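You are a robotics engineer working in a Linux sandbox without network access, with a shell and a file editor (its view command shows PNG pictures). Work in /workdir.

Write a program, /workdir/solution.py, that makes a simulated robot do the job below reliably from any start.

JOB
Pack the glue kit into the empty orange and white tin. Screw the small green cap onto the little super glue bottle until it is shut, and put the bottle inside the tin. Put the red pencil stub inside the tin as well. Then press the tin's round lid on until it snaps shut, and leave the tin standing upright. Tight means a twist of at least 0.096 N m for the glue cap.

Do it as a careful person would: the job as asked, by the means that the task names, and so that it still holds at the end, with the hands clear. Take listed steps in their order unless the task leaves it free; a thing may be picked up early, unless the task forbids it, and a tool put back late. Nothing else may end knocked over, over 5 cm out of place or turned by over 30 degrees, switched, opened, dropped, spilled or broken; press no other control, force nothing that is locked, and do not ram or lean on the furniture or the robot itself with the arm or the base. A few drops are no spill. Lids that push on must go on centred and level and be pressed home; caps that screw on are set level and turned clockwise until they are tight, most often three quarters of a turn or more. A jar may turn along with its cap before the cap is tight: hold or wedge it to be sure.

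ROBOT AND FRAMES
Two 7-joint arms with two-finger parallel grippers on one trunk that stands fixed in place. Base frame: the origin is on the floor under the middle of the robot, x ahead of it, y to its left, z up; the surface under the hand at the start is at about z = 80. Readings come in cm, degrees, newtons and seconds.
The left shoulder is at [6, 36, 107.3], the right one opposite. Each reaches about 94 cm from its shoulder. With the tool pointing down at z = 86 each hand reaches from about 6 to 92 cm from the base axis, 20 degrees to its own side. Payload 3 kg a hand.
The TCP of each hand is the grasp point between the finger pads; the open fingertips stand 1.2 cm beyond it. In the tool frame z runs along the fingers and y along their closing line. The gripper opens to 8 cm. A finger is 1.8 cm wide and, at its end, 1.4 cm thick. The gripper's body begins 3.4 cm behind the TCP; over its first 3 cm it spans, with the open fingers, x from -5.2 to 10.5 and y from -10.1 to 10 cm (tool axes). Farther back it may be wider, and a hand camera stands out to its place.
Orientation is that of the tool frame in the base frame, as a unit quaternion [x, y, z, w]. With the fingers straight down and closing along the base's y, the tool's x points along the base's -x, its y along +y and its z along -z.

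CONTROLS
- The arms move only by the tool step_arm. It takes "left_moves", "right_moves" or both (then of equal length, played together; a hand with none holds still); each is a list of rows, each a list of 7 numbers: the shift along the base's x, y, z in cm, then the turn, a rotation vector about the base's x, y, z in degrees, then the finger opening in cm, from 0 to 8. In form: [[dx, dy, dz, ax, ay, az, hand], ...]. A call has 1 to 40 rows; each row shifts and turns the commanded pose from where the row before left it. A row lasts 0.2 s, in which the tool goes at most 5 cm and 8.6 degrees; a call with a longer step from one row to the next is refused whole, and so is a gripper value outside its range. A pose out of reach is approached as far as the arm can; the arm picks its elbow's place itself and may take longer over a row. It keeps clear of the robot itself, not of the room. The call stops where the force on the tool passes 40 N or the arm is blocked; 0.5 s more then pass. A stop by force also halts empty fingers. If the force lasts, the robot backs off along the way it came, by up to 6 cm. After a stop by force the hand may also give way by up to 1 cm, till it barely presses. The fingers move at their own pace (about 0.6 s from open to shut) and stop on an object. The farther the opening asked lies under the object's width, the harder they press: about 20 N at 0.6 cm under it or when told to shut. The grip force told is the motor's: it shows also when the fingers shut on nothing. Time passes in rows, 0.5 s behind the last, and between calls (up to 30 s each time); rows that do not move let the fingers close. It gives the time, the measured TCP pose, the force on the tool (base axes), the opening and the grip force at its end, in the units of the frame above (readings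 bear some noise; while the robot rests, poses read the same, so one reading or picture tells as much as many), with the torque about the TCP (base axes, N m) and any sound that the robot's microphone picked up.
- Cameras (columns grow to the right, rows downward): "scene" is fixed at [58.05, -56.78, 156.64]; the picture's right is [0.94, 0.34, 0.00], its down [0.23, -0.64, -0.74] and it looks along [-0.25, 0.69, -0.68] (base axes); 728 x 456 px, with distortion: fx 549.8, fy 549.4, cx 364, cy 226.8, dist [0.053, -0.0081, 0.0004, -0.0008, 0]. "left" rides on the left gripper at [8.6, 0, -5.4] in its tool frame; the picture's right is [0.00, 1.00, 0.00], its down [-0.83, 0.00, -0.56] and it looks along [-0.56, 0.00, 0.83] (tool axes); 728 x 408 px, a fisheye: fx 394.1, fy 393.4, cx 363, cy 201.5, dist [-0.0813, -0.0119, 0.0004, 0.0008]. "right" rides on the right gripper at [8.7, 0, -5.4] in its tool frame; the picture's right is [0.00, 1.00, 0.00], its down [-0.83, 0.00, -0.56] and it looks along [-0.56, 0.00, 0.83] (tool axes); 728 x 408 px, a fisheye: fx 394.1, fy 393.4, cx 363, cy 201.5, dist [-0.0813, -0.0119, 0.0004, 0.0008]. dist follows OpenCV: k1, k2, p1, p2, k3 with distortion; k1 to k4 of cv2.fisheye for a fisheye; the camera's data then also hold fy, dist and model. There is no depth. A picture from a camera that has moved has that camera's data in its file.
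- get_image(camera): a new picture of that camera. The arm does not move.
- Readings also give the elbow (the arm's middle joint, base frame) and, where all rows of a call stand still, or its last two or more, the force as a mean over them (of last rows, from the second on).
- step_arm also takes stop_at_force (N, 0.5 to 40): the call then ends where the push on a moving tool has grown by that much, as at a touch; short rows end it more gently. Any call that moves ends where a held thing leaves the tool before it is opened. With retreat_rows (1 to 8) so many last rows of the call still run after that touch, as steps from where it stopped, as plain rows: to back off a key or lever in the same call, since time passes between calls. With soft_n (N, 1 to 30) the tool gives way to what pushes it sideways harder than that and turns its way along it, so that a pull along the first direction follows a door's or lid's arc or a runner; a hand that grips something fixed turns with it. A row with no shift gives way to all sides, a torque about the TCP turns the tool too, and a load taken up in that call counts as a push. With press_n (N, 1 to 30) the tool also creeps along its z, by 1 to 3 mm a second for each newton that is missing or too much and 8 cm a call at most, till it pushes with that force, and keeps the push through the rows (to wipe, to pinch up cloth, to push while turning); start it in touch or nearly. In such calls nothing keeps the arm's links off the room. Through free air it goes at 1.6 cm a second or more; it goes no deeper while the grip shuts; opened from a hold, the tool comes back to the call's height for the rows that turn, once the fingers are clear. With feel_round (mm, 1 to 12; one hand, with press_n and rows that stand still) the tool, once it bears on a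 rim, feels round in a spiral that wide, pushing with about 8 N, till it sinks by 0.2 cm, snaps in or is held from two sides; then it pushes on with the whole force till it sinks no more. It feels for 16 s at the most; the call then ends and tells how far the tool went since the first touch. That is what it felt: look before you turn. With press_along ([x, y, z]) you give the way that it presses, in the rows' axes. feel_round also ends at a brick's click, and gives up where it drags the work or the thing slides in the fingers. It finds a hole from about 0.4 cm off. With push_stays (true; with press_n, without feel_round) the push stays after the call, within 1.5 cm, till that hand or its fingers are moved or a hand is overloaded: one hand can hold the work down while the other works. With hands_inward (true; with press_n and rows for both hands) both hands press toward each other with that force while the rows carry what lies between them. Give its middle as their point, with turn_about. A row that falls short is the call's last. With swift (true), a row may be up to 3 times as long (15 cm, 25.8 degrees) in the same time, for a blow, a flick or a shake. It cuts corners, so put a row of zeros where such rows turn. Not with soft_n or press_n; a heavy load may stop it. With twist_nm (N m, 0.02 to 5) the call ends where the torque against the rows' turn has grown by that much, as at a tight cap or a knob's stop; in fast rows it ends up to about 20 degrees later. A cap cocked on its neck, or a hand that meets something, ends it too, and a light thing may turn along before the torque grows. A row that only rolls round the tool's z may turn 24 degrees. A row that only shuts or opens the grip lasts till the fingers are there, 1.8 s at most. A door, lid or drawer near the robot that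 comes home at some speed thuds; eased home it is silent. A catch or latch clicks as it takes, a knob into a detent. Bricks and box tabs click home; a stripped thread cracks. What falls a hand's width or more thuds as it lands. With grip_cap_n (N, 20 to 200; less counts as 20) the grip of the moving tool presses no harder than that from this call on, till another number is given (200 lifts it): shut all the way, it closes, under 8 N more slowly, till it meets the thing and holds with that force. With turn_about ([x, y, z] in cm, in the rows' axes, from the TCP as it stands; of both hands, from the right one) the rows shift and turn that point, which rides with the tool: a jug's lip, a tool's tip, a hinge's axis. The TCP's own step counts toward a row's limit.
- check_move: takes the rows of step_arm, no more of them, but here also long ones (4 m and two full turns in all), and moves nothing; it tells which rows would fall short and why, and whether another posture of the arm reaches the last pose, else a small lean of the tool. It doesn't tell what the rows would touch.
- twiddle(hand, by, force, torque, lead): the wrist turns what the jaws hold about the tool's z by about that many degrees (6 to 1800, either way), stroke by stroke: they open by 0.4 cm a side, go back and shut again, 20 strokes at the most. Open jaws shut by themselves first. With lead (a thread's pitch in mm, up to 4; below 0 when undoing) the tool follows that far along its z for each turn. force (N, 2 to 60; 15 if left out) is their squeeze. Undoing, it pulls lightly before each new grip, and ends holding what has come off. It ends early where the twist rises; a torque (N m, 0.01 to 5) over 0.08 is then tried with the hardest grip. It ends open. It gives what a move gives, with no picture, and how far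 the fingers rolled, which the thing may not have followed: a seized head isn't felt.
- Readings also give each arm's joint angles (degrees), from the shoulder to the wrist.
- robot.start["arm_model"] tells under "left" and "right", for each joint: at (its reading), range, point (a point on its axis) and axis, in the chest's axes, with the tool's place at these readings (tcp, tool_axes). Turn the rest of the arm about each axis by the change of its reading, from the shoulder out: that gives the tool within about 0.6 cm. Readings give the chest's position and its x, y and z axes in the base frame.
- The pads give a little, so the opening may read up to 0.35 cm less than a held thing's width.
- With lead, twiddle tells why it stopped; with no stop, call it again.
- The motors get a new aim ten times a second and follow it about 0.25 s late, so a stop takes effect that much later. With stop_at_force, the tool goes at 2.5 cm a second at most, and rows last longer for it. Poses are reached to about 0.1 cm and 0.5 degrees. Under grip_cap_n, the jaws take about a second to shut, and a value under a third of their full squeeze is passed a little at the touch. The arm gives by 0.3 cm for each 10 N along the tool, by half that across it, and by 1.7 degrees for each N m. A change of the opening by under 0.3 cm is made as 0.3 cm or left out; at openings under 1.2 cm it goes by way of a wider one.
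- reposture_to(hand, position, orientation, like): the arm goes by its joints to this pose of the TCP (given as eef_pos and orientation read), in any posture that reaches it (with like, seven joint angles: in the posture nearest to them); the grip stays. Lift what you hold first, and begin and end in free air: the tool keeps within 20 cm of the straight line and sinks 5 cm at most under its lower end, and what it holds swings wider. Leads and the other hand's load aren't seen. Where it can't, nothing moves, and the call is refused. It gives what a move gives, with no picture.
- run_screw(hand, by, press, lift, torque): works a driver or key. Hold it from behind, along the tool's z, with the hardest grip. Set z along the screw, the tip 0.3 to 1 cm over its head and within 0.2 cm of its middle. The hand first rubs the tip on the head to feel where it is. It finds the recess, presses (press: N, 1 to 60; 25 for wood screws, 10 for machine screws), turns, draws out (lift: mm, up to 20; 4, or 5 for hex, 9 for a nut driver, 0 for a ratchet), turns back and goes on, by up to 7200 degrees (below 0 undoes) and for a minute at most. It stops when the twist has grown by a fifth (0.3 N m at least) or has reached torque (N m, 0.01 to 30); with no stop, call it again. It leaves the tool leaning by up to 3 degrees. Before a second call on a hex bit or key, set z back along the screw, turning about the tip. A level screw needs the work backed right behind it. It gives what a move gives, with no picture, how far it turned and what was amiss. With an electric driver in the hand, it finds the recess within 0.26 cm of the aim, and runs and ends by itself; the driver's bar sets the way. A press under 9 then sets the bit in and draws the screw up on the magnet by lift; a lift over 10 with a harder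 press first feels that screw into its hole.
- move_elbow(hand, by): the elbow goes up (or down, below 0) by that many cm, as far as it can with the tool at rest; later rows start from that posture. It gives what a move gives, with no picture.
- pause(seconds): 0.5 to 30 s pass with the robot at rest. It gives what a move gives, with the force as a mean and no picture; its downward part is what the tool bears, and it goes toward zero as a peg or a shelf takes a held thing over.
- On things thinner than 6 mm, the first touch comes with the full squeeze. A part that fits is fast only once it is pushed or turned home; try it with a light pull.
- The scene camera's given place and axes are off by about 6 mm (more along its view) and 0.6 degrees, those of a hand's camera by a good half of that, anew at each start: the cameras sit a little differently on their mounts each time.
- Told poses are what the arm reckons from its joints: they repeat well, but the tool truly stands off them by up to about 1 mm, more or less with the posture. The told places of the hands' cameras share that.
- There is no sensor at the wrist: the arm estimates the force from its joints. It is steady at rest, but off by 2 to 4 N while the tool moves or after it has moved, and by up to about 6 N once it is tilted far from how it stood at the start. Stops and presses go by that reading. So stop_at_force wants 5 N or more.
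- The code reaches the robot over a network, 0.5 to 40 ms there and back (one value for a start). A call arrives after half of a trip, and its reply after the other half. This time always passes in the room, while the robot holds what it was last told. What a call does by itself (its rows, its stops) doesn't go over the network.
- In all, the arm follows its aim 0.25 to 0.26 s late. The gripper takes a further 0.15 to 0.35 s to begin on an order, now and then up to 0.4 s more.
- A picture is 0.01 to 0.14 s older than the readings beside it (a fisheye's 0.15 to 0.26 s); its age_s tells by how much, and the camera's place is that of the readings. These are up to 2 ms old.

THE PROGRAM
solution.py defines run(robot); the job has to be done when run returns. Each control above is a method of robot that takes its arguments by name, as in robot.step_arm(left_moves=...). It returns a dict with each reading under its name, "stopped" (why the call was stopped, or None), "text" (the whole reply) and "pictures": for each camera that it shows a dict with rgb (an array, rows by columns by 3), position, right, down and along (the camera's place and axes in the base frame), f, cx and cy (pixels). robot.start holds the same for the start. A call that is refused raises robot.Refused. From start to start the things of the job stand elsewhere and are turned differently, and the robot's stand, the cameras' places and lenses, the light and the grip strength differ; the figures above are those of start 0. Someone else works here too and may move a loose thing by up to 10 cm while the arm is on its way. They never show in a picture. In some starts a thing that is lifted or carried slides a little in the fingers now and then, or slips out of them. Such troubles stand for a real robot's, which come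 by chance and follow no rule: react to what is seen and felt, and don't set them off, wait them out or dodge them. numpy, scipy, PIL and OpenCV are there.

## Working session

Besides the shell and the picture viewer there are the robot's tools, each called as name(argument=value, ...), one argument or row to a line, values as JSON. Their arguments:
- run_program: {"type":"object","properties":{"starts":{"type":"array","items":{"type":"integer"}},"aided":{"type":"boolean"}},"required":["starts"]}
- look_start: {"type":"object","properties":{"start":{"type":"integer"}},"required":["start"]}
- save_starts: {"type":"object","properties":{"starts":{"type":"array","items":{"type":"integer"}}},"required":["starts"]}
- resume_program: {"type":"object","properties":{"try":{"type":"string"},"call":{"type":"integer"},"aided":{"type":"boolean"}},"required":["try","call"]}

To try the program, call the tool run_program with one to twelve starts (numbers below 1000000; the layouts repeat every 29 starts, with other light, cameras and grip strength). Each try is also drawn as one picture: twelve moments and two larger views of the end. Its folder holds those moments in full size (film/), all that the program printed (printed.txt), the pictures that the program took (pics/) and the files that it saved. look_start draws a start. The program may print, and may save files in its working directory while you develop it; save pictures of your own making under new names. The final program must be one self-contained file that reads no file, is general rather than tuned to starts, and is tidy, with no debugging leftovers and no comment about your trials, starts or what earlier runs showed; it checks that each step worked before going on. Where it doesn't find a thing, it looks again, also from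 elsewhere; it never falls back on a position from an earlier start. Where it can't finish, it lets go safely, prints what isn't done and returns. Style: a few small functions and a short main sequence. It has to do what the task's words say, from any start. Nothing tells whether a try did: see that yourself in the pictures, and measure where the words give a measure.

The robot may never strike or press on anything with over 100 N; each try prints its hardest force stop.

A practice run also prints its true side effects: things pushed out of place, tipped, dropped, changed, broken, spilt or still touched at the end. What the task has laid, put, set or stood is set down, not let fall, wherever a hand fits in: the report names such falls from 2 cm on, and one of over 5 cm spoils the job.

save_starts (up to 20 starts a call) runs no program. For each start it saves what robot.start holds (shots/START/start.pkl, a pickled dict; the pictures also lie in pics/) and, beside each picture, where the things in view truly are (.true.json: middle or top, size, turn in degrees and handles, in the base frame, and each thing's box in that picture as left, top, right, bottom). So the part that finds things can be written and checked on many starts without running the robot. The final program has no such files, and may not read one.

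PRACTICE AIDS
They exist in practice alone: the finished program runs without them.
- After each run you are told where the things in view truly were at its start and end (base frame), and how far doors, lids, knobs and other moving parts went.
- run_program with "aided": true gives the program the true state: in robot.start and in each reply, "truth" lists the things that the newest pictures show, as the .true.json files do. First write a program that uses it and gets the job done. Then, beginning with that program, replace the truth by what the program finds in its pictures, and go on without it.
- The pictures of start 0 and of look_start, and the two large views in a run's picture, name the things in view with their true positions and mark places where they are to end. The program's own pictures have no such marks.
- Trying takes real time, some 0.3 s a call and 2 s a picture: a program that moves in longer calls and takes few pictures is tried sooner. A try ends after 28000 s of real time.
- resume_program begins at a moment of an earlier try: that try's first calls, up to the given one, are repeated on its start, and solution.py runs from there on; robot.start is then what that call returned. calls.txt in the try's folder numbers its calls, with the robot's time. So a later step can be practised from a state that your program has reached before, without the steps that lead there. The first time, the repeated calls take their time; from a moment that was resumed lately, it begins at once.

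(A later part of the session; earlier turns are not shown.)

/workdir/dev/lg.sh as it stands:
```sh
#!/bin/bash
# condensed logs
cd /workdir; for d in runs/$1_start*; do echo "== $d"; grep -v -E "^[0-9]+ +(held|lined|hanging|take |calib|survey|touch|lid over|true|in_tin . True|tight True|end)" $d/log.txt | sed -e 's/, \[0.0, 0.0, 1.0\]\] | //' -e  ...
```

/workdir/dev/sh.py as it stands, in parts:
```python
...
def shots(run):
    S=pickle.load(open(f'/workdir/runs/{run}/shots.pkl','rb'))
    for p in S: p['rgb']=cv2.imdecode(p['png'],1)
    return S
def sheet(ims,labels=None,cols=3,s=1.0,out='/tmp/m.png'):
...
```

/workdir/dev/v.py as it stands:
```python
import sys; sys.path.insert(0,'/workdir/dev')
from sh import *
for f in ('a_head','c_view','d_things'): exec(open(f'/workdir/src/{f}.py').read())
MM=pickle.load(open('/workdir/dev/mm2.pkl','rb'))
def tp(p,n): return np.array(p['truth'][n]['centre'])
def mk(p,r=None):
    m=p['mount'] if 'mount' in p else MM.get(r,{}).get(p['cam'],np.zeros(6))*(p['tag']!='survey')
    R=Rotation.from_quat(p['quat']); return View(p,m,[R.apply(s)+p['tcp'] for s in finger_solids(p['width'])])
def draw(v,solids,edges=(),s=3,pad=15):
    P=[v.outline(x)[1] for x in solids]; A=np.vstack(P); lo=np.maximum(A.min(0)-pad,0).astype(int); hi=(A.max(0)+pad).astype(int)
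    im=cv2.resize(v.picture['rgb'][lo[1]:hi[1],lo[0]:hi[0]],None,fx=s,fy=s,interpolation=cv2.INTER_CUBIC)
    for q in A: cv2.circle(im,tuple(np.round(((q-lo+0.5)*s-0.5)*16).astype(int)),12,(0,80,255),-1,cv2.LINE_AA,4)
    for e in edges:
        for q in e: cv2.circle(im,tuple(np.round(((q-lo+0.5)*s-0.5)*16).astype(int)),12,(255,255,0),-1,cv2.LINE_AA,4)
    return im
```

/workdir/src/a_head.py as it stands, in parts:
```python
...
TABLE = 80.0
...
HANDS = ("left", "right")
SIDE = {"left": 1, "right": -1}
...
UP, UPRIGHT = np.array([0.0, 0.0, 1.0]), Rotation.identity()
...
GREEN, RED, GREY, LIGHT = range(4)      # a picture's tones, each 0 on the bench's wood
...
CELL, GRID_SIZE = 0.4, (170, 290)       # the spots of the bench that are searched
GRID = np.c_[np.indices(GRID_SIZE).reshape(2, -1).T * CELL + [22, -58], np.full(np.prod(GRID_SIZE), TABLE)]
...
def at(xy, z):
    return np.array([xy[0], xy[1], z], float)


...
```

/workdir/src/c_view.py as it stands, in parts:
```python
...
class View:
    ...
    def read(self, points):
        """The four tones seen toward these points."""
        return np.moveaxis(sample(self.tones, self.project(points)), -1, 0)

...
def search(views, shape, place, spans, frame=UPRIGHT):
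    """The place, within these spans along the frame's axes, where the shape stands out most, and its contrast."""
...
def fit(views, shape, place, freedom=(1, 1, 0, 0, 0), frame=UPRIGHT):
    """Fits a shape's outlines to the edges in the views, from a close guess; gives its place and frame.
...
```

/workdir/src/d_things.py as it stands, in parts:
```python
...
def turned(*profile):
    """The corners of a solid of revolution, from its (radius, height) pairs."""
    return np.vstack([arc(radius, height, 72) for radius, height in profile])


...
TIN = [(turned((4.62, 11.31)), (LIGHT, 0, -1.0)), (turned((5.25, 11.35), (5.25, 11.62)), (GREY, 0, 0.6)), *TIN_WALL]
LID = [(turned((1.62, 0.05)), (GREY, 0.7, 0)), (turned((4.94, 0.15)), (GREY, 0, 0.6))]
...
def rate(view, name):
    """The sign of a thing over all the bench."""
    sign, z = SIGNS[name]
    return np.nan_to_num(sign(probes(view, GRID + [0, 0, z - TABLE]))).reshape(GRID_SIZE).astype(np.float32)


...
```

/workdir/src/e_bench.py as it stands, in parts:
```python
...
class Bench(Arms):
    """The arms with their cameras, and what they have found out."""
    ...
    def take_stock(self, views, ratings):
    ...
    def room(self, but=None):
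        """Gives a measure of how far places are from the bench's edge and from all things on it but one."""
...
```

run_program(
  starts=[34,38,39,40,41,87,88,89,90,91,95,100],
  aided=true,
)

```text
start 34: the program ran to its end; ended at 386 s after 275 calls; force stops 0; side effects: none; picture: runs/037_start34/film.png
truly, at the start (base frame, cm): super glue bottle middle [44.2, 16.6, 83.9], turned 38.0 degrees; wood varnish tin middle [59.4, 1.4, 85.8], turned -100.0 degrees; pencil stub middle [39.5, -24.6, 80.4], turned 180.0 degrees; sanding block middle [62.5, -12.0, 81.5], turned -82.0 degrees; torn glue card middle [65.6, -29.7, 80.0], turned -15.0 degrees; bar clamp pad middle [80.6, -13.6, 81.3], slid to 0.0 (shut -0.3, open 2.8); card shim middle [78.5, -27.5, 80.0], turned -78.0 degrees; lid middle [48.0, -23.0, 80.2], turned -90.0 degrees; glue cap middle [52.0, 25.0, 81.4], turned -90.0 degrees; bar clamp screw handle middle [76.4, -2.9, 81.3], turned to 0.0 degrees (shut -432.0, open 4032.0); bar clamp clutch lever middle [83.1, -7.9, 81.3], turned to -0.0 degrees (shut 0.0, open 14.0); bar clamp jaw middle [84.6, -9.1, 81.3], slid to 12.25 (shut 3.0, open 32.5); card shim middle [81.0, -33.5, 80.0], turned -110.0 degrees; bar clamp middle [81.9, -5.8, 81.3], turned -69.0 degrees
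truly, at the end (base frame, cm): wood varnish tin middle [59.7, 1.3, 85.8], turned -100.0 degrees; maple test piece middle [64.0, -58.5, 80.9], turned -86.0 degrees
truly, parts that move: bar clamp pad slides from -3 (shut) to 28 (open) mm: 0 at the start, 0 to 0 on the way, 0 at the end; bar clamp screw handle turns from -432 (shut) to 4032 (open) degrees: 0 at the start, 0 to 0 on the way, 0 at the end; bar clamp clutch lever turns from 0 (shut) to 14 (open) degrees: -0 at the start, -0 to -0 on the way, -0 at the end; bar clamp jaw slides from 30 (shut) to 325 (open) mm: 122.5 at the start, 122.5 to 122.5 on the way, 122.5 at the end; caliper slider slides from 0 (shut) to 150 (open) mm: 0 at the start, 0 to 0 on the way, 0 at the end; caliper power button slides from 0 (shut) to 1 (open) mm: -0 at the start, -0 to -0 on the way, -0 at the end; caliper zero button slides from 0 (shut) to 1 (open) mm: -0 at the start, -0 to -0 on the way, -0 at the end

start 38: the program ran to its end; ended at 430 s after 305 calls; force stops 0; side effects: none; picture: runs/037_start38/film.png
truly, at the start (base frame, cm): super glue bottle middle [62.9, -2.5, 83.9], turned -160.0 degrees; wood varnish tin middle [50.9, 2.3, 85.8], turned 91.0 degrees; pencil stub middle [39.7, -4.1, 80.4], turned 18.0 degrees; glue cap middle [52.0, 25.0, 81.4], turned -90.0 degrees; pine spacer block middle [76.5, 40.0, 80.9], turned -10.0 degrees; lid middle [48.0, -23.0, 80.2], turned -90.0 degrees; torn glue card middle [65.6, -29.7, 80.0], turned -15.0 degrees; sanding block middle [62.5, -12.0, 81.5], turned -82.0 degrees
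truly, at the end (base frame, cm): wood varnish tin middle [48.4, 10.5, 85.8], turned 90.0 degrees; maple test piece middle [64.0, -58.5, 80.9], turned -86.0 degrees; lid middle [48.4, 10.5, 91.9], turned -90.0 degrees
truly, parts that move: bar clamp screw handle turns from -432 (shut) to 4032 (open) degrees: 0 at the start, 0 to 0 on the way, 0 at the end; bar clamp pad slides from -3 (shut) to 28 (open) mm: 0 at the start, 0 to 0 on the way, 0 at the end; bar clamp clutch lever turns from 0 (shut) to 14 (open) degrees: -0 at the start, -0 to -0 on the way, -0 at the end; bar clamp jaw slides from 30 (shut) to 325 (open) mm: 122.5 at the start, 122.5 to 122.5 on the way, 122.5 at the end; caliper slider slides from 0 (shut) to 150 (open) mm: 0 at the start, 0 to 0 on the way, 0 at the end

start 39: the program ran to its end; ended at 437 s after 317 calls; force stops 0; side effects: none; picture: runs/037_start39/film.png
truly, at the start (base frame, cm): super glue bottle middle [46.8, 21.3, 83.9], turned 41.0 degrees; wood varnish tin middle [49.0, 6.5, 85.8], turned 89.0 degrees; pencil stub middle [36.3, -25.6, 80.4], turned -13.0 degrees; glue cap middle [52.0, 25.0, 81.4], turned -90.0 degrees; sanding block middle [62.5, -12.0, 81.5], turned -82.0 degrees; lid middle [48.0, -23.0, 80.2], turned -90.0 degrees; torn glue card middle [65.6, -29.7, 80.0], turned -15.0 degrees
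truly, at the end (base frame, cm): super glue bottle middle [38.4, 4.9, 84.3], turned 65.0 degrees; wood varnish tin middle [37.7, 5.7, 85.8], turned 86.0 degrees; maple test piece middle [64.0, -58.5, 80.9], turned -86.0 degrees
truly, parts that move: bar clamp screw handle turns from -432 (shut) to 4032 (open) degrees: 0 at the start, 0 to 0 on the way, 0 at the end; bar clamp pad slides from -3 (shut) to 28 (open) mm: 0 at the start, 0 to 0 on the way, 0 at the end; bar clamp clutch lever turns from 0 (shut) to 14 (open) degrees: -0 at the start, -0 to -0 on the way, -0 at the end; bar clamp jaw slides from 30 (shut) to 325 (open) mm: 122.5 at the start, 122.5 to 122.5 on the way, 122.5 at the end; caliper slider slides from 0 (shut) to 150 (open) mm: 0 at the start, 0 to 0 on the way, 0 at the end

start 40: the program ran to its end; ended at 415 s after 296 calls; force stops 0; side effects: none; picture: runs/037_start40/film.png
truly, at the start (base frame, cm): super glue bottle middle [41.4, 26.4, 83.9], turned 9.0 degrees; wood varnish tin middle [53.4, 13.8, 85.8], turned -112.0 degrees; pencil stub middle [38.4, 9.7, 80.4], turned -62.0 degrees; sanding block middle [62.5, -12.0, 81.5], turned -82.0 degrees
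truly, at the end (base frame, cm): wood varnish tin middle [57.2, 10.2, 85.8], turned -111.0 degrees; maple test piece middle [64.0, -58.5, 80.9], turned -86.0 degrees
truly, parts that move: bar clamp screw handle turns from -432 (shut) to 4032 (open) degrees: 0 at the start, 0 to 0 on the way, 0 at the end; bar clamp pad slides from -3 (shut) to 28 (open) mm: 0 at the start, 0 to 0 on the way, 0 at the end; bar clamp clutch lever turns from 0 (shut) to 14 (open) degrees: -0 at the start, -0 to -0 on the way, -0 at the end; bar clamp jaw slides from 30 (shut) to 325 (open) mm: 122.5 at the start, 122.5 to 122.5 on the way, 122.5 at the end; caliper slider slides from 0 (shut) to 150 (open) mm: 0 at the start, 0 to 0 on the way, 0 at the end; caliper zero button slides from 0 (shut) to 1 (open) mm: -0 at the start, -0 to -0 on the way, -0 at the end; caliper power button slides from 0 (shut) to 1 (open) mm: -0 at the start, -0 to -0 on the way, -0 at the end

start 41: the program ran to its end; ended at 602 s after 400 calls; force stops 0; side effects: none; picture: runs/037_start41/film.png
truly, at the start (base frame, cm): super glue bottle middle [39.8, 7.1, 83.9], turned 53.0 degrees; wood varnish tin middle [48.6, -2.2, 85.8], turned -84.0 degrees; pencil stub middle [41.0, -12.8, 80.4], turned -153.0 degrees; glue cap middle [52.0, 20.0, 81.4], turned -90.0 degrees; sanding block middle [62.5, -17.0, 81.5], turned -82.0 degrees; lid middle [48.0, -28.0, 80.2], turned -90.0 degrees; torn glue card middle [65.6, -34.7, 80.0], turned -15.0 degrees
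truly, at the end (base frame, cm): wood varnish tin middle [58.1, -0.3, 85.8], turned -85.0 degrees; maple test piece middle [64.0, -63.5, 80.9], turned -86.0 degrees; torn glue card middle [65.6, -34.7, 80.0], turned -15.0 degrees
truly, parts that move: bar clamp screw handle turns from -432 (shut) to 4032 (open) degrees: 0 at the start, 0 to 0 on the way, 0 at the end; bar clamp pad slides from -3 (shut) to 28 (open) mm: 0 at the start, 0 to 0 on the way, 0 at the end; bar clamp clutch lever turns from 0 (shut) to 14 (open) degrees: -0 at the start, -0 to -0 on the way, -0 at the end; bar clamp jaw slides from 30 (shut) to 325 (open) mm: 122.5 at the start, 122.5 to 122.5 on the way, 122.5 at the end; caliper slider slides from 0 (shut) to 150 (open) mm: 0 at the start, 0 to 0 on the way, 0 at the end; caliper zero button slides from 0 (shut) to 1 (open) mm: -0 at the start, -0 to -0 on the way, -0 at the end; caliper power button slides from 0 (shut) to 1 (open) mm: -0 at the start, -0 to -0 on the way, -0 at the end
Stopped because the lid does not snap shut. Not done: the tin is not shut

start 87: the program ran to its end; ended at 572 s after 379 calls; force stops 0; side effects: none; picture: runs/037_start87/film.png
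truly, at the start (base frame, cm): super glue bottle middle [59.0, 43.9, 83.9], turned 48.0 degrees; wood varnish tin middle [38.9, -1.5, 85.8], turned 120.0 degrees; pencil stub middle [48.5, 16.2, 80.4], turned -35.0 degrees; sanding block middle [62.5, -7.0, 81.5], turned -82.0 degrees; glue cap middle [52.0, 30.0, 81.4], turned -90.0 degrees; lid middle [48.0, -18.0, 80.2], turned -90.0 degrees; torn glue card middle [65.6, -24.7, 80.0], turned -15.0 degrees; bar clamp screw handle middle [76.4, 2.1, 81.3], turned to 0.0 degrees (shut -432.0, open 4032.0); bar clamp pad middle [80.6, -8.6, 81.3], slid to 0.0 (shut -0.3, open 2.8)
truly, at the end (base frame, cm): wood varnish tin middle [59.2, 8.1, 85.8], turned 130.0 degrees; maple test piece middle [64.0, -53.5, 80.9], turned -86.0 degrees
truly, parts that move: bar clamp screw handle turns from -432 (shut) to 4032 (open) degrees: 0 at the start, 0 to 0 on the way, 0 at the end; bar clamp pad slides from -3 (shut) to 28 (open) mm: 0 at the start, 0 to 0 on the way, 0 at the end; bar clamp clutch lever turns from 0 (shut) to 14 (open) degrees: -0 at the start, -0 to -0 on the way, -0 at the end; bar clamp jaw slides from 30 (shut) to 325 (open) mm: 122.5 at the start, 122.5 to 122.5 on the way, 122.5 at the end; caliper slider slides from 0 (shut) to 150 (open) mm: 0 at the start, 0 to 0 on the way, 0 at the end; caliper zero button slides from 0 (shut) to 1 (open) mm: -0 at the start, -0 to -0 on the way, -0 at the end; caliper power button slides from 0 (shut) to 1 (open) mm: -0 at the start, -0 to -0 on the way, -0 at the end

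start 88: the program ran to its end; ended at 573 s after 398 calls; force stops 0; side effects: none; picture: runs/037_start88/film.png
truly, at the start (base frame, cm): super glue bottle middle [40.5, 17.0, 83.9], turned 144.0 degrees; wood varnish tin middle [56.8, 13.0, 85.8], turned 94.0 degrees; pencil stub middle [32.0, -6.7, 80.4], turned 90.0 degrees; sanding block middle [62.5, -12.0, 81.5], turned -82.0 degrees; glue cap middle [52.0, 25.0, 81.4], turned -90.0 degrees; bar clamp screw handle middle [76.4, -2.9, 81.3], turned to 0.0 degrees (shut -432.0, open 4032.0); bar clamp pad middle [80.6, -13.6, 81.3], slid to 0.0 (shut -0.3, open 2.8); lid middle [48.0, -23.0, 80.2], turned -90.0 degrees; bar clamp clutch lever middle [83.1, -7.9, 81.3], turned to -0.0 degrees (shut 0.0, open 14.0); torn glue card middle [65.6, -29.7, 80.0], turned -15.0 degrees; bar clamp jaw middle [84.6, -9.1, 81.3], slid to 12.25 (shut 3.0, open 32.5)
truly, at the end (base frame, cm): wood varnish tin middle [59.3, 10.5, 85.8], turned 93.0 degrees; maple test piece middle [64.0, -58.5, 80.9], turned -86.0 degrees
truly, parts that move: bar clamp screw handle turns from -432 (shut) to 4032 (open) degrees: 0 at the start, 0 to 0 on the way, 0 at the end; bar clamp pad slides from -3 (shut) to 28 (open) mm: 0 at the start, 0 to 0 on the way, 0 at the end; bar clamp clutch lever turns from 0 (shut) to 14 (open) degrees: -0 at the start, -0 to -0 on the way, -0 at the end; bar clamp jaw slides from 30 (shut) to 325 (open) mm: 122.5 at the start, 122.5 to 122.5 on the way, 122.5 at the end; caliper slider slides from 0 (shut) to 150 (open) mm: 0 at the start, 0 to 0 on the way, 0 at the end; caliper zero button slides from 0 (shut) to 1 (open) mm: -0 at the start, -0 to -0 on the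 way, -0 at the end; caliper power button slides from 0 (shut) to 1 (open) mm: -0 at the start, -0 to -0 on the way, -0 at the end

start 89: the program ran to its end; ended at 480 s after 339 calls; force stops 0; side effects: none; picture: runs/037_start89/film.png
truly, at the start (base frame, cm): super glue bottle middle [69.6, 33.4, 83.9], turned -116.0 degrees; wood varnish tin middle [54.0, 8.1, 85.8], turned 0.0 degrees; pencil stub middle [43.4, -1.0, 80.4], turned 167.0 degrees; sanding block middle [67.5, -17.0, 81.5], turned -82.0 degrees; glue cap middle [57.0, 20.0, 81.4], turned -90.0 degrees; lid middle [53.0, -28.0, 80.2], turned -90.0 degrees; bar clamp screw handle middle [81.4, -7.9, 81.3], turned to 0.0 degrees (shut -432.0, open 4032.0)
truly, at the end (base frame, cm): wood varnish tin middle [58.1, 4.4, 85.8], turned -2.0 degrees
truly, parts that move: bar clamp screw handle turns from -432 (shut) to 4032 (open) degrees: 0 at the start, 0 to 0 on the way, 0 at the end; bar clamp pad slides from -3 (shut) to 28 (open) mm: 0 at the start, 0 to 0 on the way, 0 at the end; bar clamp clutch lever turns from 0 (shut) to 14 (open) degrees: -0 at the start, -0 to -0 on the way, -0 at the end; bar clamp jaw slides from 30 (shut) to 325 (open) mm: 122.5 at the start, 122.5 to 122.5 on the way, 122.5 at the end; caliper slider slides from 0 (shut) to 150 (open) mm: 0 at the start, 0 to 0 on the way, 0 at the end; caliper zero button slides from 0 (shut) to 1 (open) mm: -0 at the start, -0 to -0 on the way, -0 at the end; caliper power button slides from 0 (shut) to 1 (open) mm: -0 at the start, -0 to -0 on the way, -0 at the end

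start 90: the program ran to its end; ended at 413 s after 286 calls; force stops 0; side effects: none; picture: runs/037_start90/film.png
truly, at the start (base frame, cm): super glue bottle middle [47.6, 16.4, 83.9], turned -133.0 degrees; wood varnish tin middle [74.8, 17.0, 85.8], turned 0.0 degrees; pencil stub middle [51.8, -37.2, 80.4], turned -43.0 degrees; sanding block middle [67.5, -17.0, 81.5], turned -82.0 degrees; lid middle [53.0, -28.0, 80.2], turned -90.0 degrees; torn glue card middle [70.6, -34.7, 80.0], turned -15.0 degrees; bar clamp screw handle middle [81.4, -7.9, 81.3], turned to 0.0 degrees (shut -432.0, open 4032.0); bar clamp pad middle [85.6, -18.6, 81.3], slid to 0.0 (shut -0.3, open 2.8); card shim middle [83.5, -32.5, 80.0], turned -78.0 degrees; bar clamp clutch lever middle [88.1, -12.9, 81.3], turned to -0.0 degrees (shut 0.0, open 14.0); bar clamp jaw middle [89.6, -14.1, 81.3], slid to 12.25 (shut 3.0, open 32.5); bar clamp middle [86.9, -10.8, 81.3], turned -68.0 degrees; glue cap middle [57.0, 20.0, 81.4], turned -90.0 degrees; card shim middle [86.0, -38.5, 80.0], turned -110.0 degrees
truly, at the end (base frame, cm): wood varnish tin middle [67.7, 8.2, 85.8], turned 1.0 degrees
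truly, parts that move: bar clamp screw handle turns from -432 (shut) to 4032 (open) degrees: 0 at the start, 0 to 0 on the way, 0 at the end; bar clamp pad slides from -3 (shut) to 28 (open) mm: 0 at the start, 0 to 0 on the way, 0 at the end; bar clamp clutch lever turns from 0 (shut) to 14 (open) degrees: -0 at the start, -0 to -0 on the way, -0 at the end; bar clamp jaw slides from 30 (shut) to 325 (open) mm: 122.5 at the start, 122.5 to 122.5 on the way, 122.5 at the end; caliper slider slides from 0 (shut) to 150 (open) mm: 0 at the start, 0 to 0 on the way, 0 at the end; caliper power button slides from 0 (shut) to 1 (open) mm: -0 at the start, -0 to -0 on the way, -0 at the end; caliper zero button slides from 0 (shut) to 1 (open) mm: -0 at the start, -0 to -0 on the way, -0 at the end

start 91: the program ran to its end; ended at 370 s after 271 calls; force stops 1, the hardest at 40 N; side effects: none; picture: runs/037_start91/film.png
truly, at the start (base frame, cm): super glue bottle middle [59.7, 16.4, 83.9], turned 106.0 degrees; wood varnish tin middle [51.9, 0.4, 85.8], turned 174.0 degrees; pencil stub middle [42.2, -37.1, 80.4], turned -126.0 degrees; lid middle [48.0, -28.0, 80.2], turned -90.0 degrees; sanding block middle [62.5, -17.0, 81.5], turned -82.0 degrees; torn glue card middle [65.6, -34.7, 80.0], turned -15.0 degrees; glue cap middle [52.0, 20.0, 81.4], turned -90.0 degrees; card shim middle [78.5, -32.5, 80.0], turned -78.0 degrees; bar clamp pad middle [80.6, -18.6, 81.3], slid to 0.0 (shut -0.3, open 2.8)
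truly, at the end (base frame, cm): wood varnish tin middle [51.9, 0.4, 85.8], turned 174.0 degrees; maple test piece middle [64.0, -63.5, 80.9], turned -86.0 degrees; torn glue card middle [65.6, -34.7, 80.0], turned -15.0 degrees
truly, parts that move: bar clamp pad slides from -3 (shut) to 28 (open) mm: 0 at the start, 0 to 0 on the way, 0 at the end; bar clamp screw handle turns from -432 (shut) to 4032 (open) degrees: 0 at the start, 0 to 0 on the way, 0 at the end; bar clamp clutch lever turns from 0 (shut) to 14 (open) degrees: -0 at the start, -0 to -0 on the way, -0 at the end; bar clamp jaw slides from 30 (shut) to 325 (open) mm: 122.5 at the start, 122.5 to 122.5 on the way, 122.5 at the end; caliper slider slides from 0 (shut) to 150 (open) mm: 0 at the start, 0 to 0 on the way, 0 at the end; caliper power button slides from 0 (shut) to 1 (open) mm: -0 at the start, -0 to -0 on the way, -0 at the end; caliper zero button slides from 0 (shut) to 1 (open) mm: -0 at the start, -0 to -0 on the way, -0 at the end

start 95: the program ran to its end; ended at 616 s after 415 calls; force stops 0; side effects: none; picture: runs/037_start95/film.png
truly, at the start (base frame, cm): super glue bottle middle [49.1, 14.0, 83.9], turned -130.0 degrees; wood varnish tin middle [62.8, 5.5, 85.8], turned 1.0 degrees; pencil stub middle [41.5, -15.8, 80.4], turned 85.0 degrees; glue cap middle [57.0, 25.0, 81.4], turned -90.0 degrees; lid middle [53.0, -23.0, 80.2], turned -90.0 degrees; sanding block middle [67.5, -12.0, 81.5], turned -82.0 degrees; torn glue card middle [70.6, -29.7, 80.0], turned -15.0 degrees
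truly, at the end (base frame, cm): super glue bottle middle [38.3, -2.2, 84.3], turned -62.0 degrees; wood varnish tin middle [37.6, -1.6, 85.8], turned 5.0 degrees; pencil stub middle [41.5, -15.8, 80.4], turned 85.0 degrees; lid middle [53.0, -23.0, 80.2], turned -90.0 degrees
truly, parts that move: bar clamp screw handle turns from -432 (shut) to 4032 (open) degrees: 0 at the start, 0 to 0 on the way, 0 at the end; bar clamp pad slides from -3 (shut) to 28 (open) mm: 0 at the start, 0 to 0 on the way, 0 at the end; bar clamp clutch lever turns from 0 (shut) to 14 (open) degrees: -0 at the start, -0 to -0 on the way, -0 at the end; bar clamp jaw slides from 30 (shut) to 325 (open) mm: 122.5 at the start, 122.5 to 122.5 on the way, 122.5 at the end; caliper slider slides from 0 (shut) to 150 (open) mm: 0 at the start, 0 to 0 on the way, 0 at the end; caliper zero button slides from 0 (shut) to 1 (open) mm: -0 at the start, -0 to -0 on the way, -0 at the end; caliper power button slides from 0 (shut) to 1 (open) mm: -0 at the start, -0 to -0 on the way, -0 at the end
Stopped because the pencil lies too near the tin. Not done: the pencil is not in the tin; the tin is not shut

start 100: the program ran to its end; ended at 579 s after 399 calls; force stops 0; side effects: none; picture: runs/037_start100/film.png
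truly, at the start (base frame, cm): super glue bottle middle [52.3, 44.3, 83.9], turned 132.0 degrees; wood varnish tin middle [39.8, -1.3, 85.8], turned -70.0 degrees; pencil stub middle [32.1, 10.6, 80.4], turned 43.0 degrees; sanding block middle [57.5, -7.0, 81.5], turned -82.0 degrees; bar clamp screw handle middle [71.4, 2.1, 81.3], turned to 0.0 degrees (shut -432.0, open 4032.0); bar clamp pad middle [75.6, -8.6, 81.3], slid to 0.0 (shut -0.3, open 2.8); bar clamp clutch lever middle [78.1, -2.9, 81.3], turned to -0.0 degrees (shut 0.0, open 14.0); bar clamp jaw middle [79.6, -4.1, 81.3], slid to 12.25 (shut 3.0, open 32.5); bar clamp middle [76.9, -0.8, 81.3], turned -68.0 degrees; torn glue card middle [60.6, -24.7, 80.0], turned -15.0 degrees; lid middle [43.0, -18.0, 80.2], turned -90.0 degrees; card shim middle [73.5, -22.5, 80.0], turned -78.0 degrees; glue cap middle [47.0, 30.0, 81.4], turned -90.0 degrees; digital caliper middle [85.4, 8.1, 80.4], turned -89.0 degrees
truly, at the end (base frame, cm): wood varnish tin middle [49.8, 11.5, 85.8], turned -64.0 degrees; maple test piece middle [59.0, -53.5, 80.9], turned -86.0 degrees; 10 mm straight bit middle [69.0, -59.6, 83.1], turned -90.0 degrees; lid middle [49.8, 11.5, 91.9], turned -90.0 degrees; 13 mm straight bit middle [69.0, -63.2, 83.2], turned -50.0 degrees
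truly, parts that move: bar clamp screw handle turns from -432 (shut) to 4032 (open) degrees: 0 at the start, 0 to 0 on the way, 0 at the end; bar clamp pad slides from -3 (shut) to 28 (open) mm: 0 at the start, 0 to 0 on the way, 0 at the end; bar clamp clutch lever turns from 0 (shut) to 14 (open) degrees: -0 at the start, -0 to -0 on the way, -0 at the end; bar clamp jaw slides from 30 (shut) to 325 (open) mm: 122.5 at the start, 122.5 to 122.5 on the way, 122.5 at the end; caliper slider slides from 0 (shut) to 150 (open) mm: 0 at the start, 0 to 0 on the way, 0 at the end; caliper power button slides from 0 (shut) to 1 (open) mm: -0 at the start, -0 to -0 on the way, -0 at the end; caliper zero button slides from 0 (shut) to 1 (open) mm: -0 at the start, -0 to -0 on the way, -0 at the end
```

```bash
cd /workdir; sed -i 's/|true|/|true|STOP.*changed by as much|/' dev/lg.sh; dev/lg.sh 037 165 | sed -e 's/runs.037_//' -e 's/_run_module_as_main>_run_code>//'
```

```text
== start100
27 TROUBLE the lid is not where it was
27    at ready_right_camera>calibrate>sight [39.97, 47.94, 113.98] 8.00 [43.18, -17.57, 95.01] 8.00  7 call 20
60 TROUBLE the lid is not where it was
60    at ready_right_camera>calibrate>sight [40.01, 48.02, 114.02] 8.00 [43.19, -17.53, 94.94] 8.00  14 call 42
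90 TROUBLE the lid is not where it was
90    at ready_right_camera>calibrate>sight [39.99, 48.01, 114.02] 8.00 [43.2, -17.66, 94.99] 8.00  21 call 64
121 TROUBLE the lid is not where it was
121    at ready_right_camera>calibrate>sight [39.99, 48.06, 114.05] 8.00 [43.18, -17.54, 94.97] 8.00  28 call 86
180 TROUBLE the tin is not where it was
180    at pack_glue>make_room>move_tin>aim>sight [44.32, -3.61, 97.76] 4.00 [40.0, -48.04, 114.0] 8.00  40 call 124
227 tin moved [49.6, 11.6, 80.0] [50.13, 11.71, 80.0] err [0.43, 0.11, 0.0]
542 lid offset [-0.16, 0.11, 0.0]
561 lid offset [-0.15, 0.1, 0.0]
575 shut [0.0, 0.0] 91.80 0
== start34
350 lid offset [-0.19, 0.1, 0.0]
368 lid offset [-0.18, 0.17, 0.0]
382 shut [0.0, 0.0] 91.80 0
== start38
44 TROUBLE there is no free place for the tin
44    at pack_glue>make_room [44.04, 32.98, 118.98] 8.01 [44.17, -33.03, 119.03] 8.01  11 call 31
95 tin moved [48.4, 10.4, 80.0] [48.71, 10.77, 80.0] err [0.31, 0.27, 0.0]
414 lid offset [-0.12, 0.04, 0.0]
427 shut [0.0, 0.0] 91.80 0
== start39
58 TROUBLE the tin is not where it was
58    at pack_glue>make_room>move_tin>aim>sight [44.99, 3.83, 93.67] 4.00 [40.0, -48.0, 114.02] 8.00  13 call 41
100 tin moved [37.6, 5.6, 80.0] [37.57, 5.65, 80.0] err [-0.03, -0.05, 0.0]
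420 lid offset [0.04, -0.14, 0.0]
433 shut [0.0, 0.0] 91.80 0
== start40
69 tin moved [56.8, 10.4, 80.0] [57.0, 10.39, 80.0] err [-0.0, -0.01, 0.0]
379 lid offset [-0.15, 0.1, 0.0]
397 lid offset [-0.14, 0.17, 0.0]
412 shut [0.0, 0.0] 91.80 0
== start41
69 tin moved [58.0, -0.4, 80.0] [58.05, -0.55, 80.0] err [-0.05, -0.15, 0.0]
392 lid offset [-0.1, 0.07, 0.0]
407 TROUBLE the lid does not snap shut
407    at shut_tin>press_lid [40.04, 48.01, 114.01] 7.97 [57.93, -0.38, 96.84] 0.00  57 call 297
442 lid offset [-0.15, 0.02, 0.0]
454 TROUBLE the lid does not snap shut
454    at shut_tin>press_lid [40.03, 47.96, 113.97] 7.97 [57.95, -0.32, 95.65] 0.00  63 call 322
487 lid offset [-0.1, 0.1, 0.0]
503 TROUBLE the lid does not snap shut
503    at shut_tin>press_lid [40.01, 47.94, 114.05] 7.97 [58.09, -0.23, 95.73] 0.00  69 call 347
537 lid offset [-0.12, 0.06, 0.0]
549 TROUBLE the lid does not snap shut
549    at shut_tin>press_lid [40.02, 47.95, 113.98] 7.97 [57.94, -0.4, 95.73] 0.00  75 call 372
584 lid offset [-0.13, 0.03, 0.0]
597 TROUBLE the lid does not snap shut
597    at shut_tin>press_lid [40.01, 48.0, 113.98] 7.97 [57.93, -0.36, 96.84] 0.00  81 call 397
== start87
74 tin moved [59.2, 8.0, 80.0] [59.0, 7.99, 80.0] err [-0.2, -0.11, 0.0]
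114 TROUBLE a move ended early: stopped in row 14 (left hand): the held thing left the tool; the commanded pose is now the measured one
114    at pack_glue>start_cap>aim>travel>move>move_all>play [56.77, 39.36, 97.08] 0.00 [39.98, -47.96, 114.04] 7.99 heard: thud 20 call 82
152 standing 0.34953484 lying 0.9464912 [55.4, 40.25, 80.8] 120
177 bottle moved [71.27, 30.79, 80.0] err [0.07, -0.01, 0.0]
186 lying 0.8588207 [55.51, 40.22, 80.8] -60.00 False
219 lying 0.90027124 [44.45, 31.7, 80.8] -100.00 True
238 TROUBLE the cap had fallen over
238    at pack_glue>take_cap>check_standing [44.4, 31.13, 90.99] 3.98 [40.03, -48.03, 113.92] 7.99  32 call 153
273 standing 0.9250017 lying 0.44907936 [44.48, 30.76, 80.8] 10
555 lid offset [-0.15, 0.09, 0.0]
568 shut [0.0, 0.0] 91.80 0
== start88
82 TROUBLE a move ended early: stopped in row 8 (left hand): the held thing left the tool; the commanded pose is now the measured one
82    at pack_glue>start_cap>aim>travel>move>move_all>play [47.02, 21.27, 97.03] 0.00 [39.93, -47.99, 113.97] 8.01 heard: thud 17 call 61
127 tin moved [59.2, 10.4, 80.0] [59.17, 10.39, 80.0] err [-0.03, -0.01, 0.0]
142 standing 0.38422978 lying 0.95302755 [46.86, 24.9, 80.8] 120
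164 bottle moved [35.18, 10.48, 80.0] err [-0.02, -0.02, 0.0]
173 lying 0.7703412 [46.98, 24.86, 80.8] -60.00 False
205 lying 0.7158616 [47.38, 39.62, 80.8] -80.00 True
223 TROUBLE the cap had fallen over
223    at pack_glue>take_cap>check_standing [47.56, 39.08, 90.98] 3.98 [40.08, -47.95, 114.03] 8.01  31 call 147
256 standing 0.9200905 lying 0.45918295 [47.69, 39.04, 80.8] 20
556 lid offset [-0.14, 0.09, 0.0]
569 shut [0.0, 0.0] 91.80 0
== start89
66 tin moved [58.0, 4.4, 80.0] [58.08, 4.22, 80.0] err [-0.02, -0.18, 0.0]
293 in_tin 1 False
293 TROUBLE the pencil is not seen in the tin
293    at pack_pencil [55.67, 0.58, 97.89] 7.99 [40.01, -47.98, 114.06] 7.97  41 call 222
441 lid offset [-0.04, -0.5, 0.0]
462 lid offset [-0.04, 0.03, 0.0]
476 shut [0.0, 0.0] 91.80 0
== start90
80 tin moved [67.6, 8.0, 80.0] [67.8, 8.03, 80.0] err [0.0, -0.17, 0.0]
397 lid offset [-0.11, 0.06, 0.0]
409 shut [0.0, 0.0] 91.80 0
== start91
323 STOP e_as_main>_run_code>shut_tin>lay_lid>take_lid>touch>move>move_all>play stopped in row 6 (right hand): the force on the tool passed its limit at 40 N (the re
354 lid offset [-0.09, 0.06, 0.0]
366 shut [0.0, 0.0] 91.80 0
== start95
76 tin moved [37.6, -1.6, 80.0] [37.05, -1.35, 80.0] err [-0.55, 0.25, 0.0]
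118 TROUBLE a move ended early: stopped in row 9 (left hand): the held thing left the tool; the commanded pose is now the measured one
118    at pack_glue>start_cap>aim>travel>move>move_all>play [52.62, 18.67, 97.08] 0.00 [40.05, -47.97, 113.98] 8.01 heard: thud 20 call 85
151 standing 0.9292829 lying 0.46541116 [53.47, 19.87, 80.8] 170
182 TROUBLE a move ended early: stopped in row 8 (left hand): the held thing left the tool; the commanded pose is now the measured one
182    at pack_glue>start_cap>aim>travel>move>move_all>play [51.81, 17.75, 97.04] 0.00 [40.05, -47.99, 113.98] 8.01 heard: thud 30 call 137
218 standing 0.49303865 lying 0.97530514 [49.58, 20.55, 80.8] 140
240 bottle moved [56.76, 4.42, 80.0] err [-0.04, -0.08, 0.0]
250 lying 0.8748105 [49.61, 20.52, 80.8] -40.00 True
276 lying 0.8281209 [65.08, 21.84, 80.8] -100.00 True
295 TROUBLE the cap had fallen over
295    at pack_glue>take_cap>check_standing [64.91, 21.33, 91.02] 3.99 [40.01, -48.05, 113.98] 8.01  41 call 205
331 standing 0.9181368 lying 0.4625804 [64.89, 20.7, 80.8] 0
498 TROUBLE the pencil lies too near the tin
498    at pack_pencil>take_pencil [41.58, -15.66, 93.98] 3.03 [40.06, -47.97, 114.0] 8.01  67 call 341
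528 TROUBLE the pencil lies too near the tin
528    at pack_pencil>take_pencil [41.18, -16.84, 93.93] 3.03 [39.99, -47.99, 114.03] 8.01  72 call 359
557 TROUBLE the pencil lies too near the tin
557    at pack_pencil>take_pencil [41.47, -15.61, 93.89] 3.00 [40.06, -47.98, 114.02] 8.01  77 call 377
583 TROUBLE the pencil lies too near the tin
583    at pack_pencil>take_pencil [41.18, -16.83, 93.95] 3.00 [39.98, -48.05, 113.99] 8.01  82 call 395
611 TROUBLE the pencil lies too near the tin
611    at pack_pencil>take_pencil [41.18, -17.25, 93.97] 3.03 [40.01, -48.02, 114.03] 8.01  87 call 413
```

```bash
cd /workdir && grep -E "STOP|true|lid over" runs/037_start41/log.txt | cut -c1-20,75-260; grep -E "true|lid over" runs/037_start89/log.txt;  grep -h STOP runs/037_*/log.txt | grep press_lid | sed -e 's/.*in row//' -e 's/the force on.*the \[/[/' | head -20; cat > /tmp/a.py <<'E'
import sys; sys.path.insert(0,'/workdir/dev')
from v import *
S=shots('037_start100'); ims=[];lab=[]
for i in (4,5,6):
    p=S[i]; v=mk(p); g=at(tp(p,'lid'),TABLE); print(i,[round(float(search([v],[s],g,(2,2,0))[1]),2) for s in LID],search([v],LID,g,(3,3,0)))
    ims.append(p['rgb']);lab.append(i)
for i in (4,5,6): ims.append(np.nan_to_num(mk(S[i]).tones[...,GREY]).clip(0,1)*255); lab.append('grey')
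S=shots('037_start89'); j=[k for k,p in enumerate(S) if p['tag'].endswith('/lay_lid')][0]
for i in (j,j+1,j+2): ims.append(S[i]['rgb']);lab.append(f'89 {i}')
sheet(ims,lab,3,0.6)
E
python3 /tmp/a.py
```

```text
374 lid over [0.0, 0
392    true [0.0, 0.
407 STOP _run_moduleay stopped in row 33 (right hand): the force on the tool changed by as much as was asked; the [0.5, -0.6, 1.2] [2.2, -0.2, 3.9] call 296
442    true [0.0, 0.
487    true [0.0, 0.
537    true [0.0, 0.
584    true [-0.1, 0
597 STOP _run_moduleay stopped in row 33 (right hand): the force on the tool changed by as much as was asked; the [2.0, -2.1, 2.9] [1.0, -1.1, 3.8] call 396
422 lid over [-0.3, 0.13, -1.22] [-0.08, -0.3, 0.0]
441    true [0.1, -0.5] 91.70 0
462    true [0.1, 0.1] 91.70 0
 29 (left hand): the force on the tool changed by as much as was asked; the  [1.7, 1.5, 4.4] [-0.3, -0.6, 0.2] call 394
 32 (left hand): the force on the tool changed by as much as was asked; the  [-1.8, 0.3, 4.3] [-0.4, -0.3, 0.8] call 300
 33 (right hand): [0.0, 0.1, 1.6] [-1.0, -1.2, 4.4] call 312
 33 (right hand): [0.5, -0.6, 1.2] [2.2, -0.2, 3.9] call 296
 33 (right hand): [2.0, -2.1, 2.9] [1.0, -1.1, 3.8] call 396
4 [0.53, 0.4] (array([ 43. , -18.6,  80. ]), np.float32(0.29981896))
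5 [0.56, 0.4] (array([ 42.475, -17.875,  80.   ]), np.float32(0.3410257))
6 [0.52, 0.36] (array([ 42.875, -18.15 ,  80.   ]), np.float32(0.38258976))
```

View /tmp/m.png

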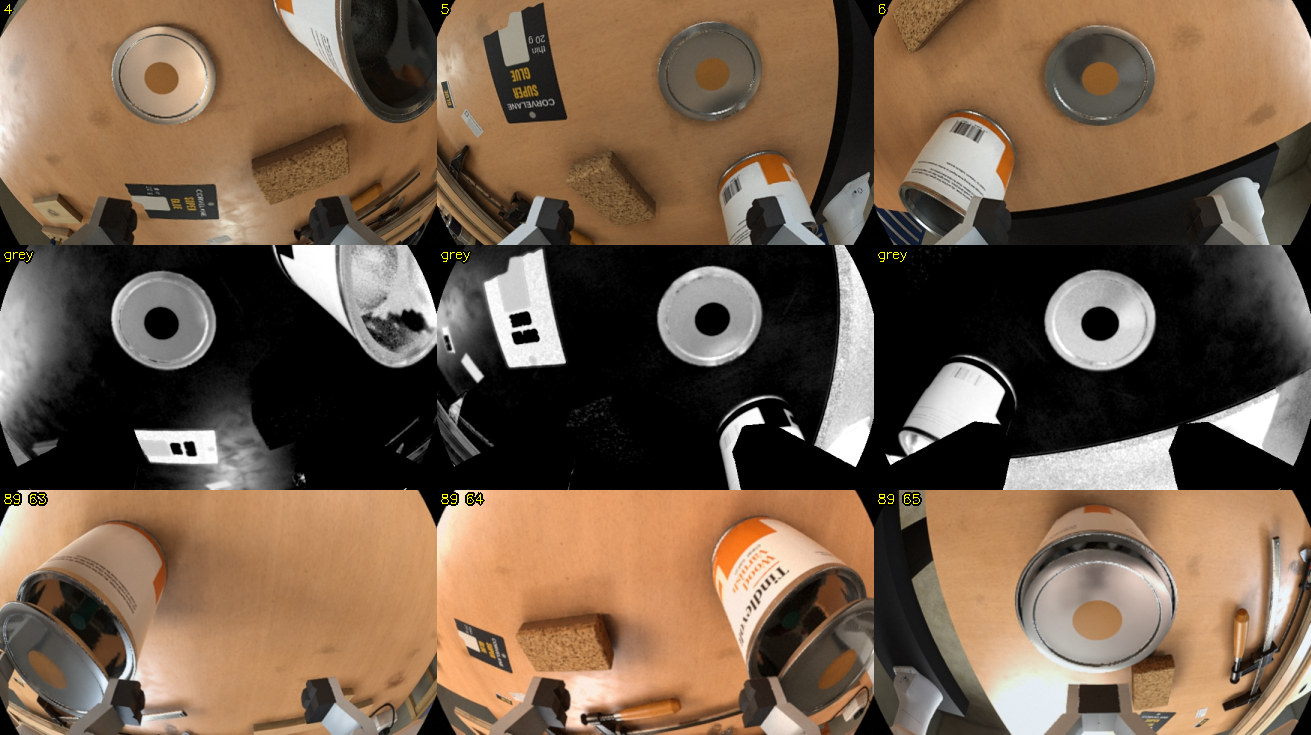

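```bash
cd /workdir && grep -E "true" runs/037_start41/log.txt; cat > /tmp/a.py <<'E'
import sys,glob; sys.path.insert(0,'/workdir/dev')
from v import *
np.set_printoptions(precision=2,suppress=True,linewidth=200)
for r in ('037_start100','037_start41','037_start89','037_start34','035_start7'):
    S=shots(r); p=S[5]; v=mk(p); g=at(tp(p,'lid'),TABLE)
    print(r,round(p['f']),'rim',np.array([search([v],[(turned((x,.15)),LID[1][1])],g,(2,2,0))[1] for x in np.arange(4.7,5.45,.1)]),'dot',np.array([search([v],[(turned((x,.05)),LID[0][1])],g,(2,2,0))[1] for x in np.arange(1.4,1.85,.1)]))
for r in ('037_start89','037_start41','037_start34','037_start40','037_start88'):
    S=shots(r); i=[k for k,p in enumerate(S) if p['tag'].endswith('/lay_lid')][0]
    L,T=tp(S[i],'lid')-.2*UP,at(tp(S[i],'tin'),TABLE)
    for vs in ([mk(S[i])],[mk(S[i+1])],[mk(S[i]),mk(S[i+1])]):
        a,c=search(vs,LID,L,(1.5,1.5,0)); lid=fit(vs,LID,a,(1,1,.3,0,0))[0]; b,c2=search(vs,TIN,T,(1.5,1.5,0)); tin=fit(vs,TIN,b)[0]
        print(r,len(vs),vs[0].mount,'lid',a-L,lid-L,round(float(c),2),'tin',(b-T)[:2],(tin-T)[:2],round(float(c2),2))
E
python3 /tmp/a.py; grep calib runs/037_start89/log.txt
```

```text
392    true [0.0, 0.0] 91.90 0
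442    true [0.0, 0.1] 91.90 0
487    true [0.0, 0.0] 91.90 0
537    true [0.0, 0.1] 91.90 0
584    true [-0.1, 0.0] 91.90 0
037_start100 394 rim [0.32 0.35 0.38 0.42 0.52 0.79 0.94 0.75] dot [0.36 0.39 0.47 0.82 0.9 ]
037_start41 394 rim [0.43 0.5  0.66 0.84 0.7  0.45 0.36 0.32] dot [0.36 0.41 0.63 0.86 0.75]
037_start89 394 rim [0.33 0.37 0.45 0.6  0.84 0.81 0.55 0.42] dot [0.31 0.35 0.46 0.76 0.8 ]
037_start34 394 rim [0.39 0.45 0.62 0.87 0.83 0.54 0.4  0.34] dot [0.35 0.41 0.68 0.82 0.63]
035_start7 394 rim [0.48 0.55 0.78 0.77 0.52 0.37 0.31 0.28] dot [0.3  0.36 0.62 0.7  0.48]
037_start89 1 [-0.33 -0.24 -0.15 -0.03 -0.24 -0.29] lid [-0.14  0.06  0.  ] [-0.01 -0.01 -0.08] 0.67 tin [-0.16  0.1 ] [-0.12  0.12] 0.22
037_start89 1 [ 0.12 -0.02  0.86 -0.03  0.24 -0.11] lid [0.16 0.06 0.  ] [0.16 0.08 0.06] 0.49 tin [ 0.1  -0.04] [ 0.06 -0.05] 0.23
037_start89 2 [-0.33 -0.24 -0.15 -0.03 -0.24 -0.29] lid [-0.06  0.1   0.  ] [-0.11  0.16  0.04] 0.47 tin [-0.16 -0.34] [-0.04 -0.23] 0.13
037_start41 1 [ 0.19  0.01 -0.19 -0.12 -0.01 -0.27] lid [ 0.1  -0.16  0.  ] [0.03 0.01 0.14] 0.56 tin [-0.04 -0.1 ] [-0.04  0.02] 0.22
037_start41 1 [-0.18  0.3   0.34 -0.04  0.39 -0.21] lid [0.06 0.16 0.  ] [0.07 0.21 0.03] 0.49 tin [-0.34 -0.36] [-0.26 -0.26] 0.25
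037_start41 2 [ 0.19  0.01 -0.19 -0.12 -0.01 -0.27] lid [ 0.14 -0.04  0.  ] [0.   0.02 0.14] 0.41 tin [-0.06 -0.1 ] [-0.03  0.03] 0.19
037_start34 1 [-0.19 -0.02 -0.17 -0.09 -0.18 -0.03] lid [ 0.24 -0.24  0.  ] [ 0.22 -0.16  0.06] 0.62 tin [ 0.06 -0.06] [0.07 0.04] 0.19
037_start34 1 [ 0.08 -0.16  0.23 -0.   -0.01 -0.01] lid [0.14 0.16 0.  ] [0.03 0.08 0.12] 0.6 tin [ 0.04 -0.04] [-0.02 -0.02] 0.23
037_start34 2 [-0.19 -0.02 -0.17 -0.09 -0.18 -0.03] lid [ 0.26 -0.14  0.  ] [ 0.12 -0.04  0.14] 0.44 tin [ 0.04 -0.04] [0.07 0.03] 0.21
037_start40 1 [-0.09 -0.12  0.06 -0.16 -0.17  0.15] lid [ 0.04 -0.2   0.  ] [ 0.12 -0.24 -0.05] 0.58 tin [-0.14 -0.1 ] [-0.08 -0.13] 0.2
037_start40 1 [ 0.11 -0.19  0.58  0.1   0.01  0.23] lid [ 0.   -0.04  0.  ] [-0.11 -0.11  0.12] 0.61 tin [-0.06 -0.14] [-0.12 -0.16] 0.26
037_start40 2 [-0.09 -0.12  0.06 -0.16 -0.17  0.15] lid [ 0.04 -0.1   0.  ] [-0.05 -0.06  0.08] 0.55 tin [-0.1  -0.14] [-0.09 -0.14] 0.22
037_start88 1 [ 0.23 -0.11 -0.35  0.    0.07 -0.12] lid [ 0.06 -0.14  0.  ] [ 0.1 -0.1  0. ] 0.6 tin [-0.06 -0.14] [-0.02 -0.16] 0.19
037_start88 1 [0.18 0.09 0.23 0.13 0.02 0.27] lid [-0.1 -0.1  0. ] [-0.03  0.03 -0.05] 0.63 tin [-0.1  -0.16] [-0.14 -0.15] 0.26
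037_start88 2 [ 0.23 -0.11 -0.35  0.    0.07 -0.12] lid [-0.04 -0.14  0.  ] [ 0.09 -0.1   0.  ] 0.57 tin [-0.06 -0.16] [-0.03 -0.05] 0.21
25 calib right [0.11, -0.05, 0.9, 0.06, 0.18, -0.09] err [0.07, -0.05, 0.0]
80 calib left [-0.25, -0.15, -0.17, -0.24, -0.02, -0.23] err [-0.13, 0.06, 0.0]
95 calib left [-0.33, -0.24, -0.15, -0.03, -0.24, -0.29] err [-0.14, 0.06, 0.0]
377 calib right [0.12, -0.02, 0.86, -0.03, 0.24, -0.11] err [0.05, -0.02, 0.0]
```

```bash
cd /workdir && cat > /tmp/a.py <<'E'
import sys,glob,re,ast; import numpy as np
np.set_printoptions(precision=2,suppress=True,linewidth=200)
for h in ('left','right'):
    A=[]
    for f in sorted(glob.glob('runs/03[3457]*/log.txt')):
        m=re.findall(r'calib %s (\[.*?\])'%h,open(f).read())
        if m: A.append(ast.literal_eval(m[-1]))
    A=np.array(A); print(h,len(A),A.mean(0),A.std(0)); print(np.sort(A[:,2]))
E
python3 /tmp/a.py; grep calib runs/037_start100/log.txt; cat > /tmp/b.py <<'E'
import sys; sys.path.insert(0,'/workdir/dev')
from v import *
for f in ('b_arms','e_bench','f_job'): exec(open(f'/workdir/src/{f}.py').read())
def offline(S,idx,names=("tin", "cap", "fitted cap", "bottle", "pencil", "lid")):
    b=Bench.__new__(Bench); b.shoulder={h:np.array([6,36.*SIDE[h]]) for h in HANDS}; b.pencil_yaw=0; b.handled=set(); b.capped=False
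    vs=[mk(S[i]) for i in idx]; b.take_stock(vs,{n:[rate(v,n) for v in vs] for n in names}); return b
if __name__=='__main__':
    S=shots('037_start38'); ims=[]
    for idx in ((7,8,9,10),(11,12,13,14)):
        b=offline(S,idx); print({k:v[:2].round(1) for k,v in b.where.items()})
        g=b.room(but='tin')(GRID).reshape(GRID_SIZE); print(b.room(but='tin')(b.where['tin'][None]))
        ims+=[b.bare[::-1,::-1]*255.,np.dstack([(g>0)*255,(g>6.3)*255,(g>7)*255])[::-1,::-1].astype(float)]
    sheet(ims,None,2,2)
E
python3 /tmp/b.py
```

```text
left 27 [-0.02  0.01 -0.1  -0.02 -0.15 -0.05] [0.21 0.17 0.36 0.21 0.19 0.21]
[-0.94 -0.76 -0.76 -0.53 -0.35 -0.32 -0.28 -0.27 -0.19 -0.18 -0.17 -0.15 -0.15 -0.13 -0.11 -0.1  -0.02  0.01  0.06  0.15  0.17  0.24  0.28  0.36  0.37  0.41  0.59]
right 27 [ 0.05 -0.    0.15  0.07  0.07  0.01] [0.17 0.26 0.4  0.07 0.11 0.21]
[-0.87 -0.38 -0.33 -0.27 -0.21 -0.16 -0.08 -0.07 -0.04 -0.01  0.03  0.04  0.12  0.18  0.22  0.23  0.23  0.23  0.34  0.39  0.39  0.46  0.49  0.54  0.58  0.86  1.13]
27    at ready_right_camera>calibrate>sight [39.97, 47.94, 113.98] 8.00 [43.18, -17.57, 95.01] 8.00  7 call 20
60    at ready_right_camera>calibrate>sight [40.01, 48.02, 114.02] 8.00 [43.19, -17.53, 94.94] 8.00  14 call 42
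90    at ready_right_camera>calibrate>sight [39.99, 48.01, 114.02] 8.00 [43.2, -17.66, 94.99] 8.00  21 call 64
121    at ready_right_camera>calibrate>sight [39.99, 48.06, 114.05] 8.00 [43.18, -17.54, 94.97] 8.00  28 call 86
151 calib right [-0.2, -0.44, 0.83, -0.0, 0.0, 0.16] err [-0.07, -0.03, 0.0]
239 calib left [-0.26, 0.03, -0.84, -0.32, 0.09, -0.09] err [0.02, 0.02, 0.0]
255 calib left [-0.22, -0.01, -0.76, -0.27, 0.18, -0.06] err [0.01, 0.02, 0.0]
478 calib right [-0.2, -0.5, 1.13, 0.01, -0.02, 0.32] err [-0.03, -0.03, 0.0]
{'tin': array([50.8,  2. ]), 'cap': array([52. , 25.2]), 'bottle': array([62.4, -2.8]), 'pencil': array([39.6, -4. ]), 'lid': array([ 48. , -22.8])}
[7.430079]
{'tin': array([50.8,  2.4]), 'cap': array([52. , 25.2]), 'bottle': array([62.8, -2. ]), 'pencil': array([39.6, -4. ]), 'lid': array([ 48. , -22.8])}
[9.187598]
```

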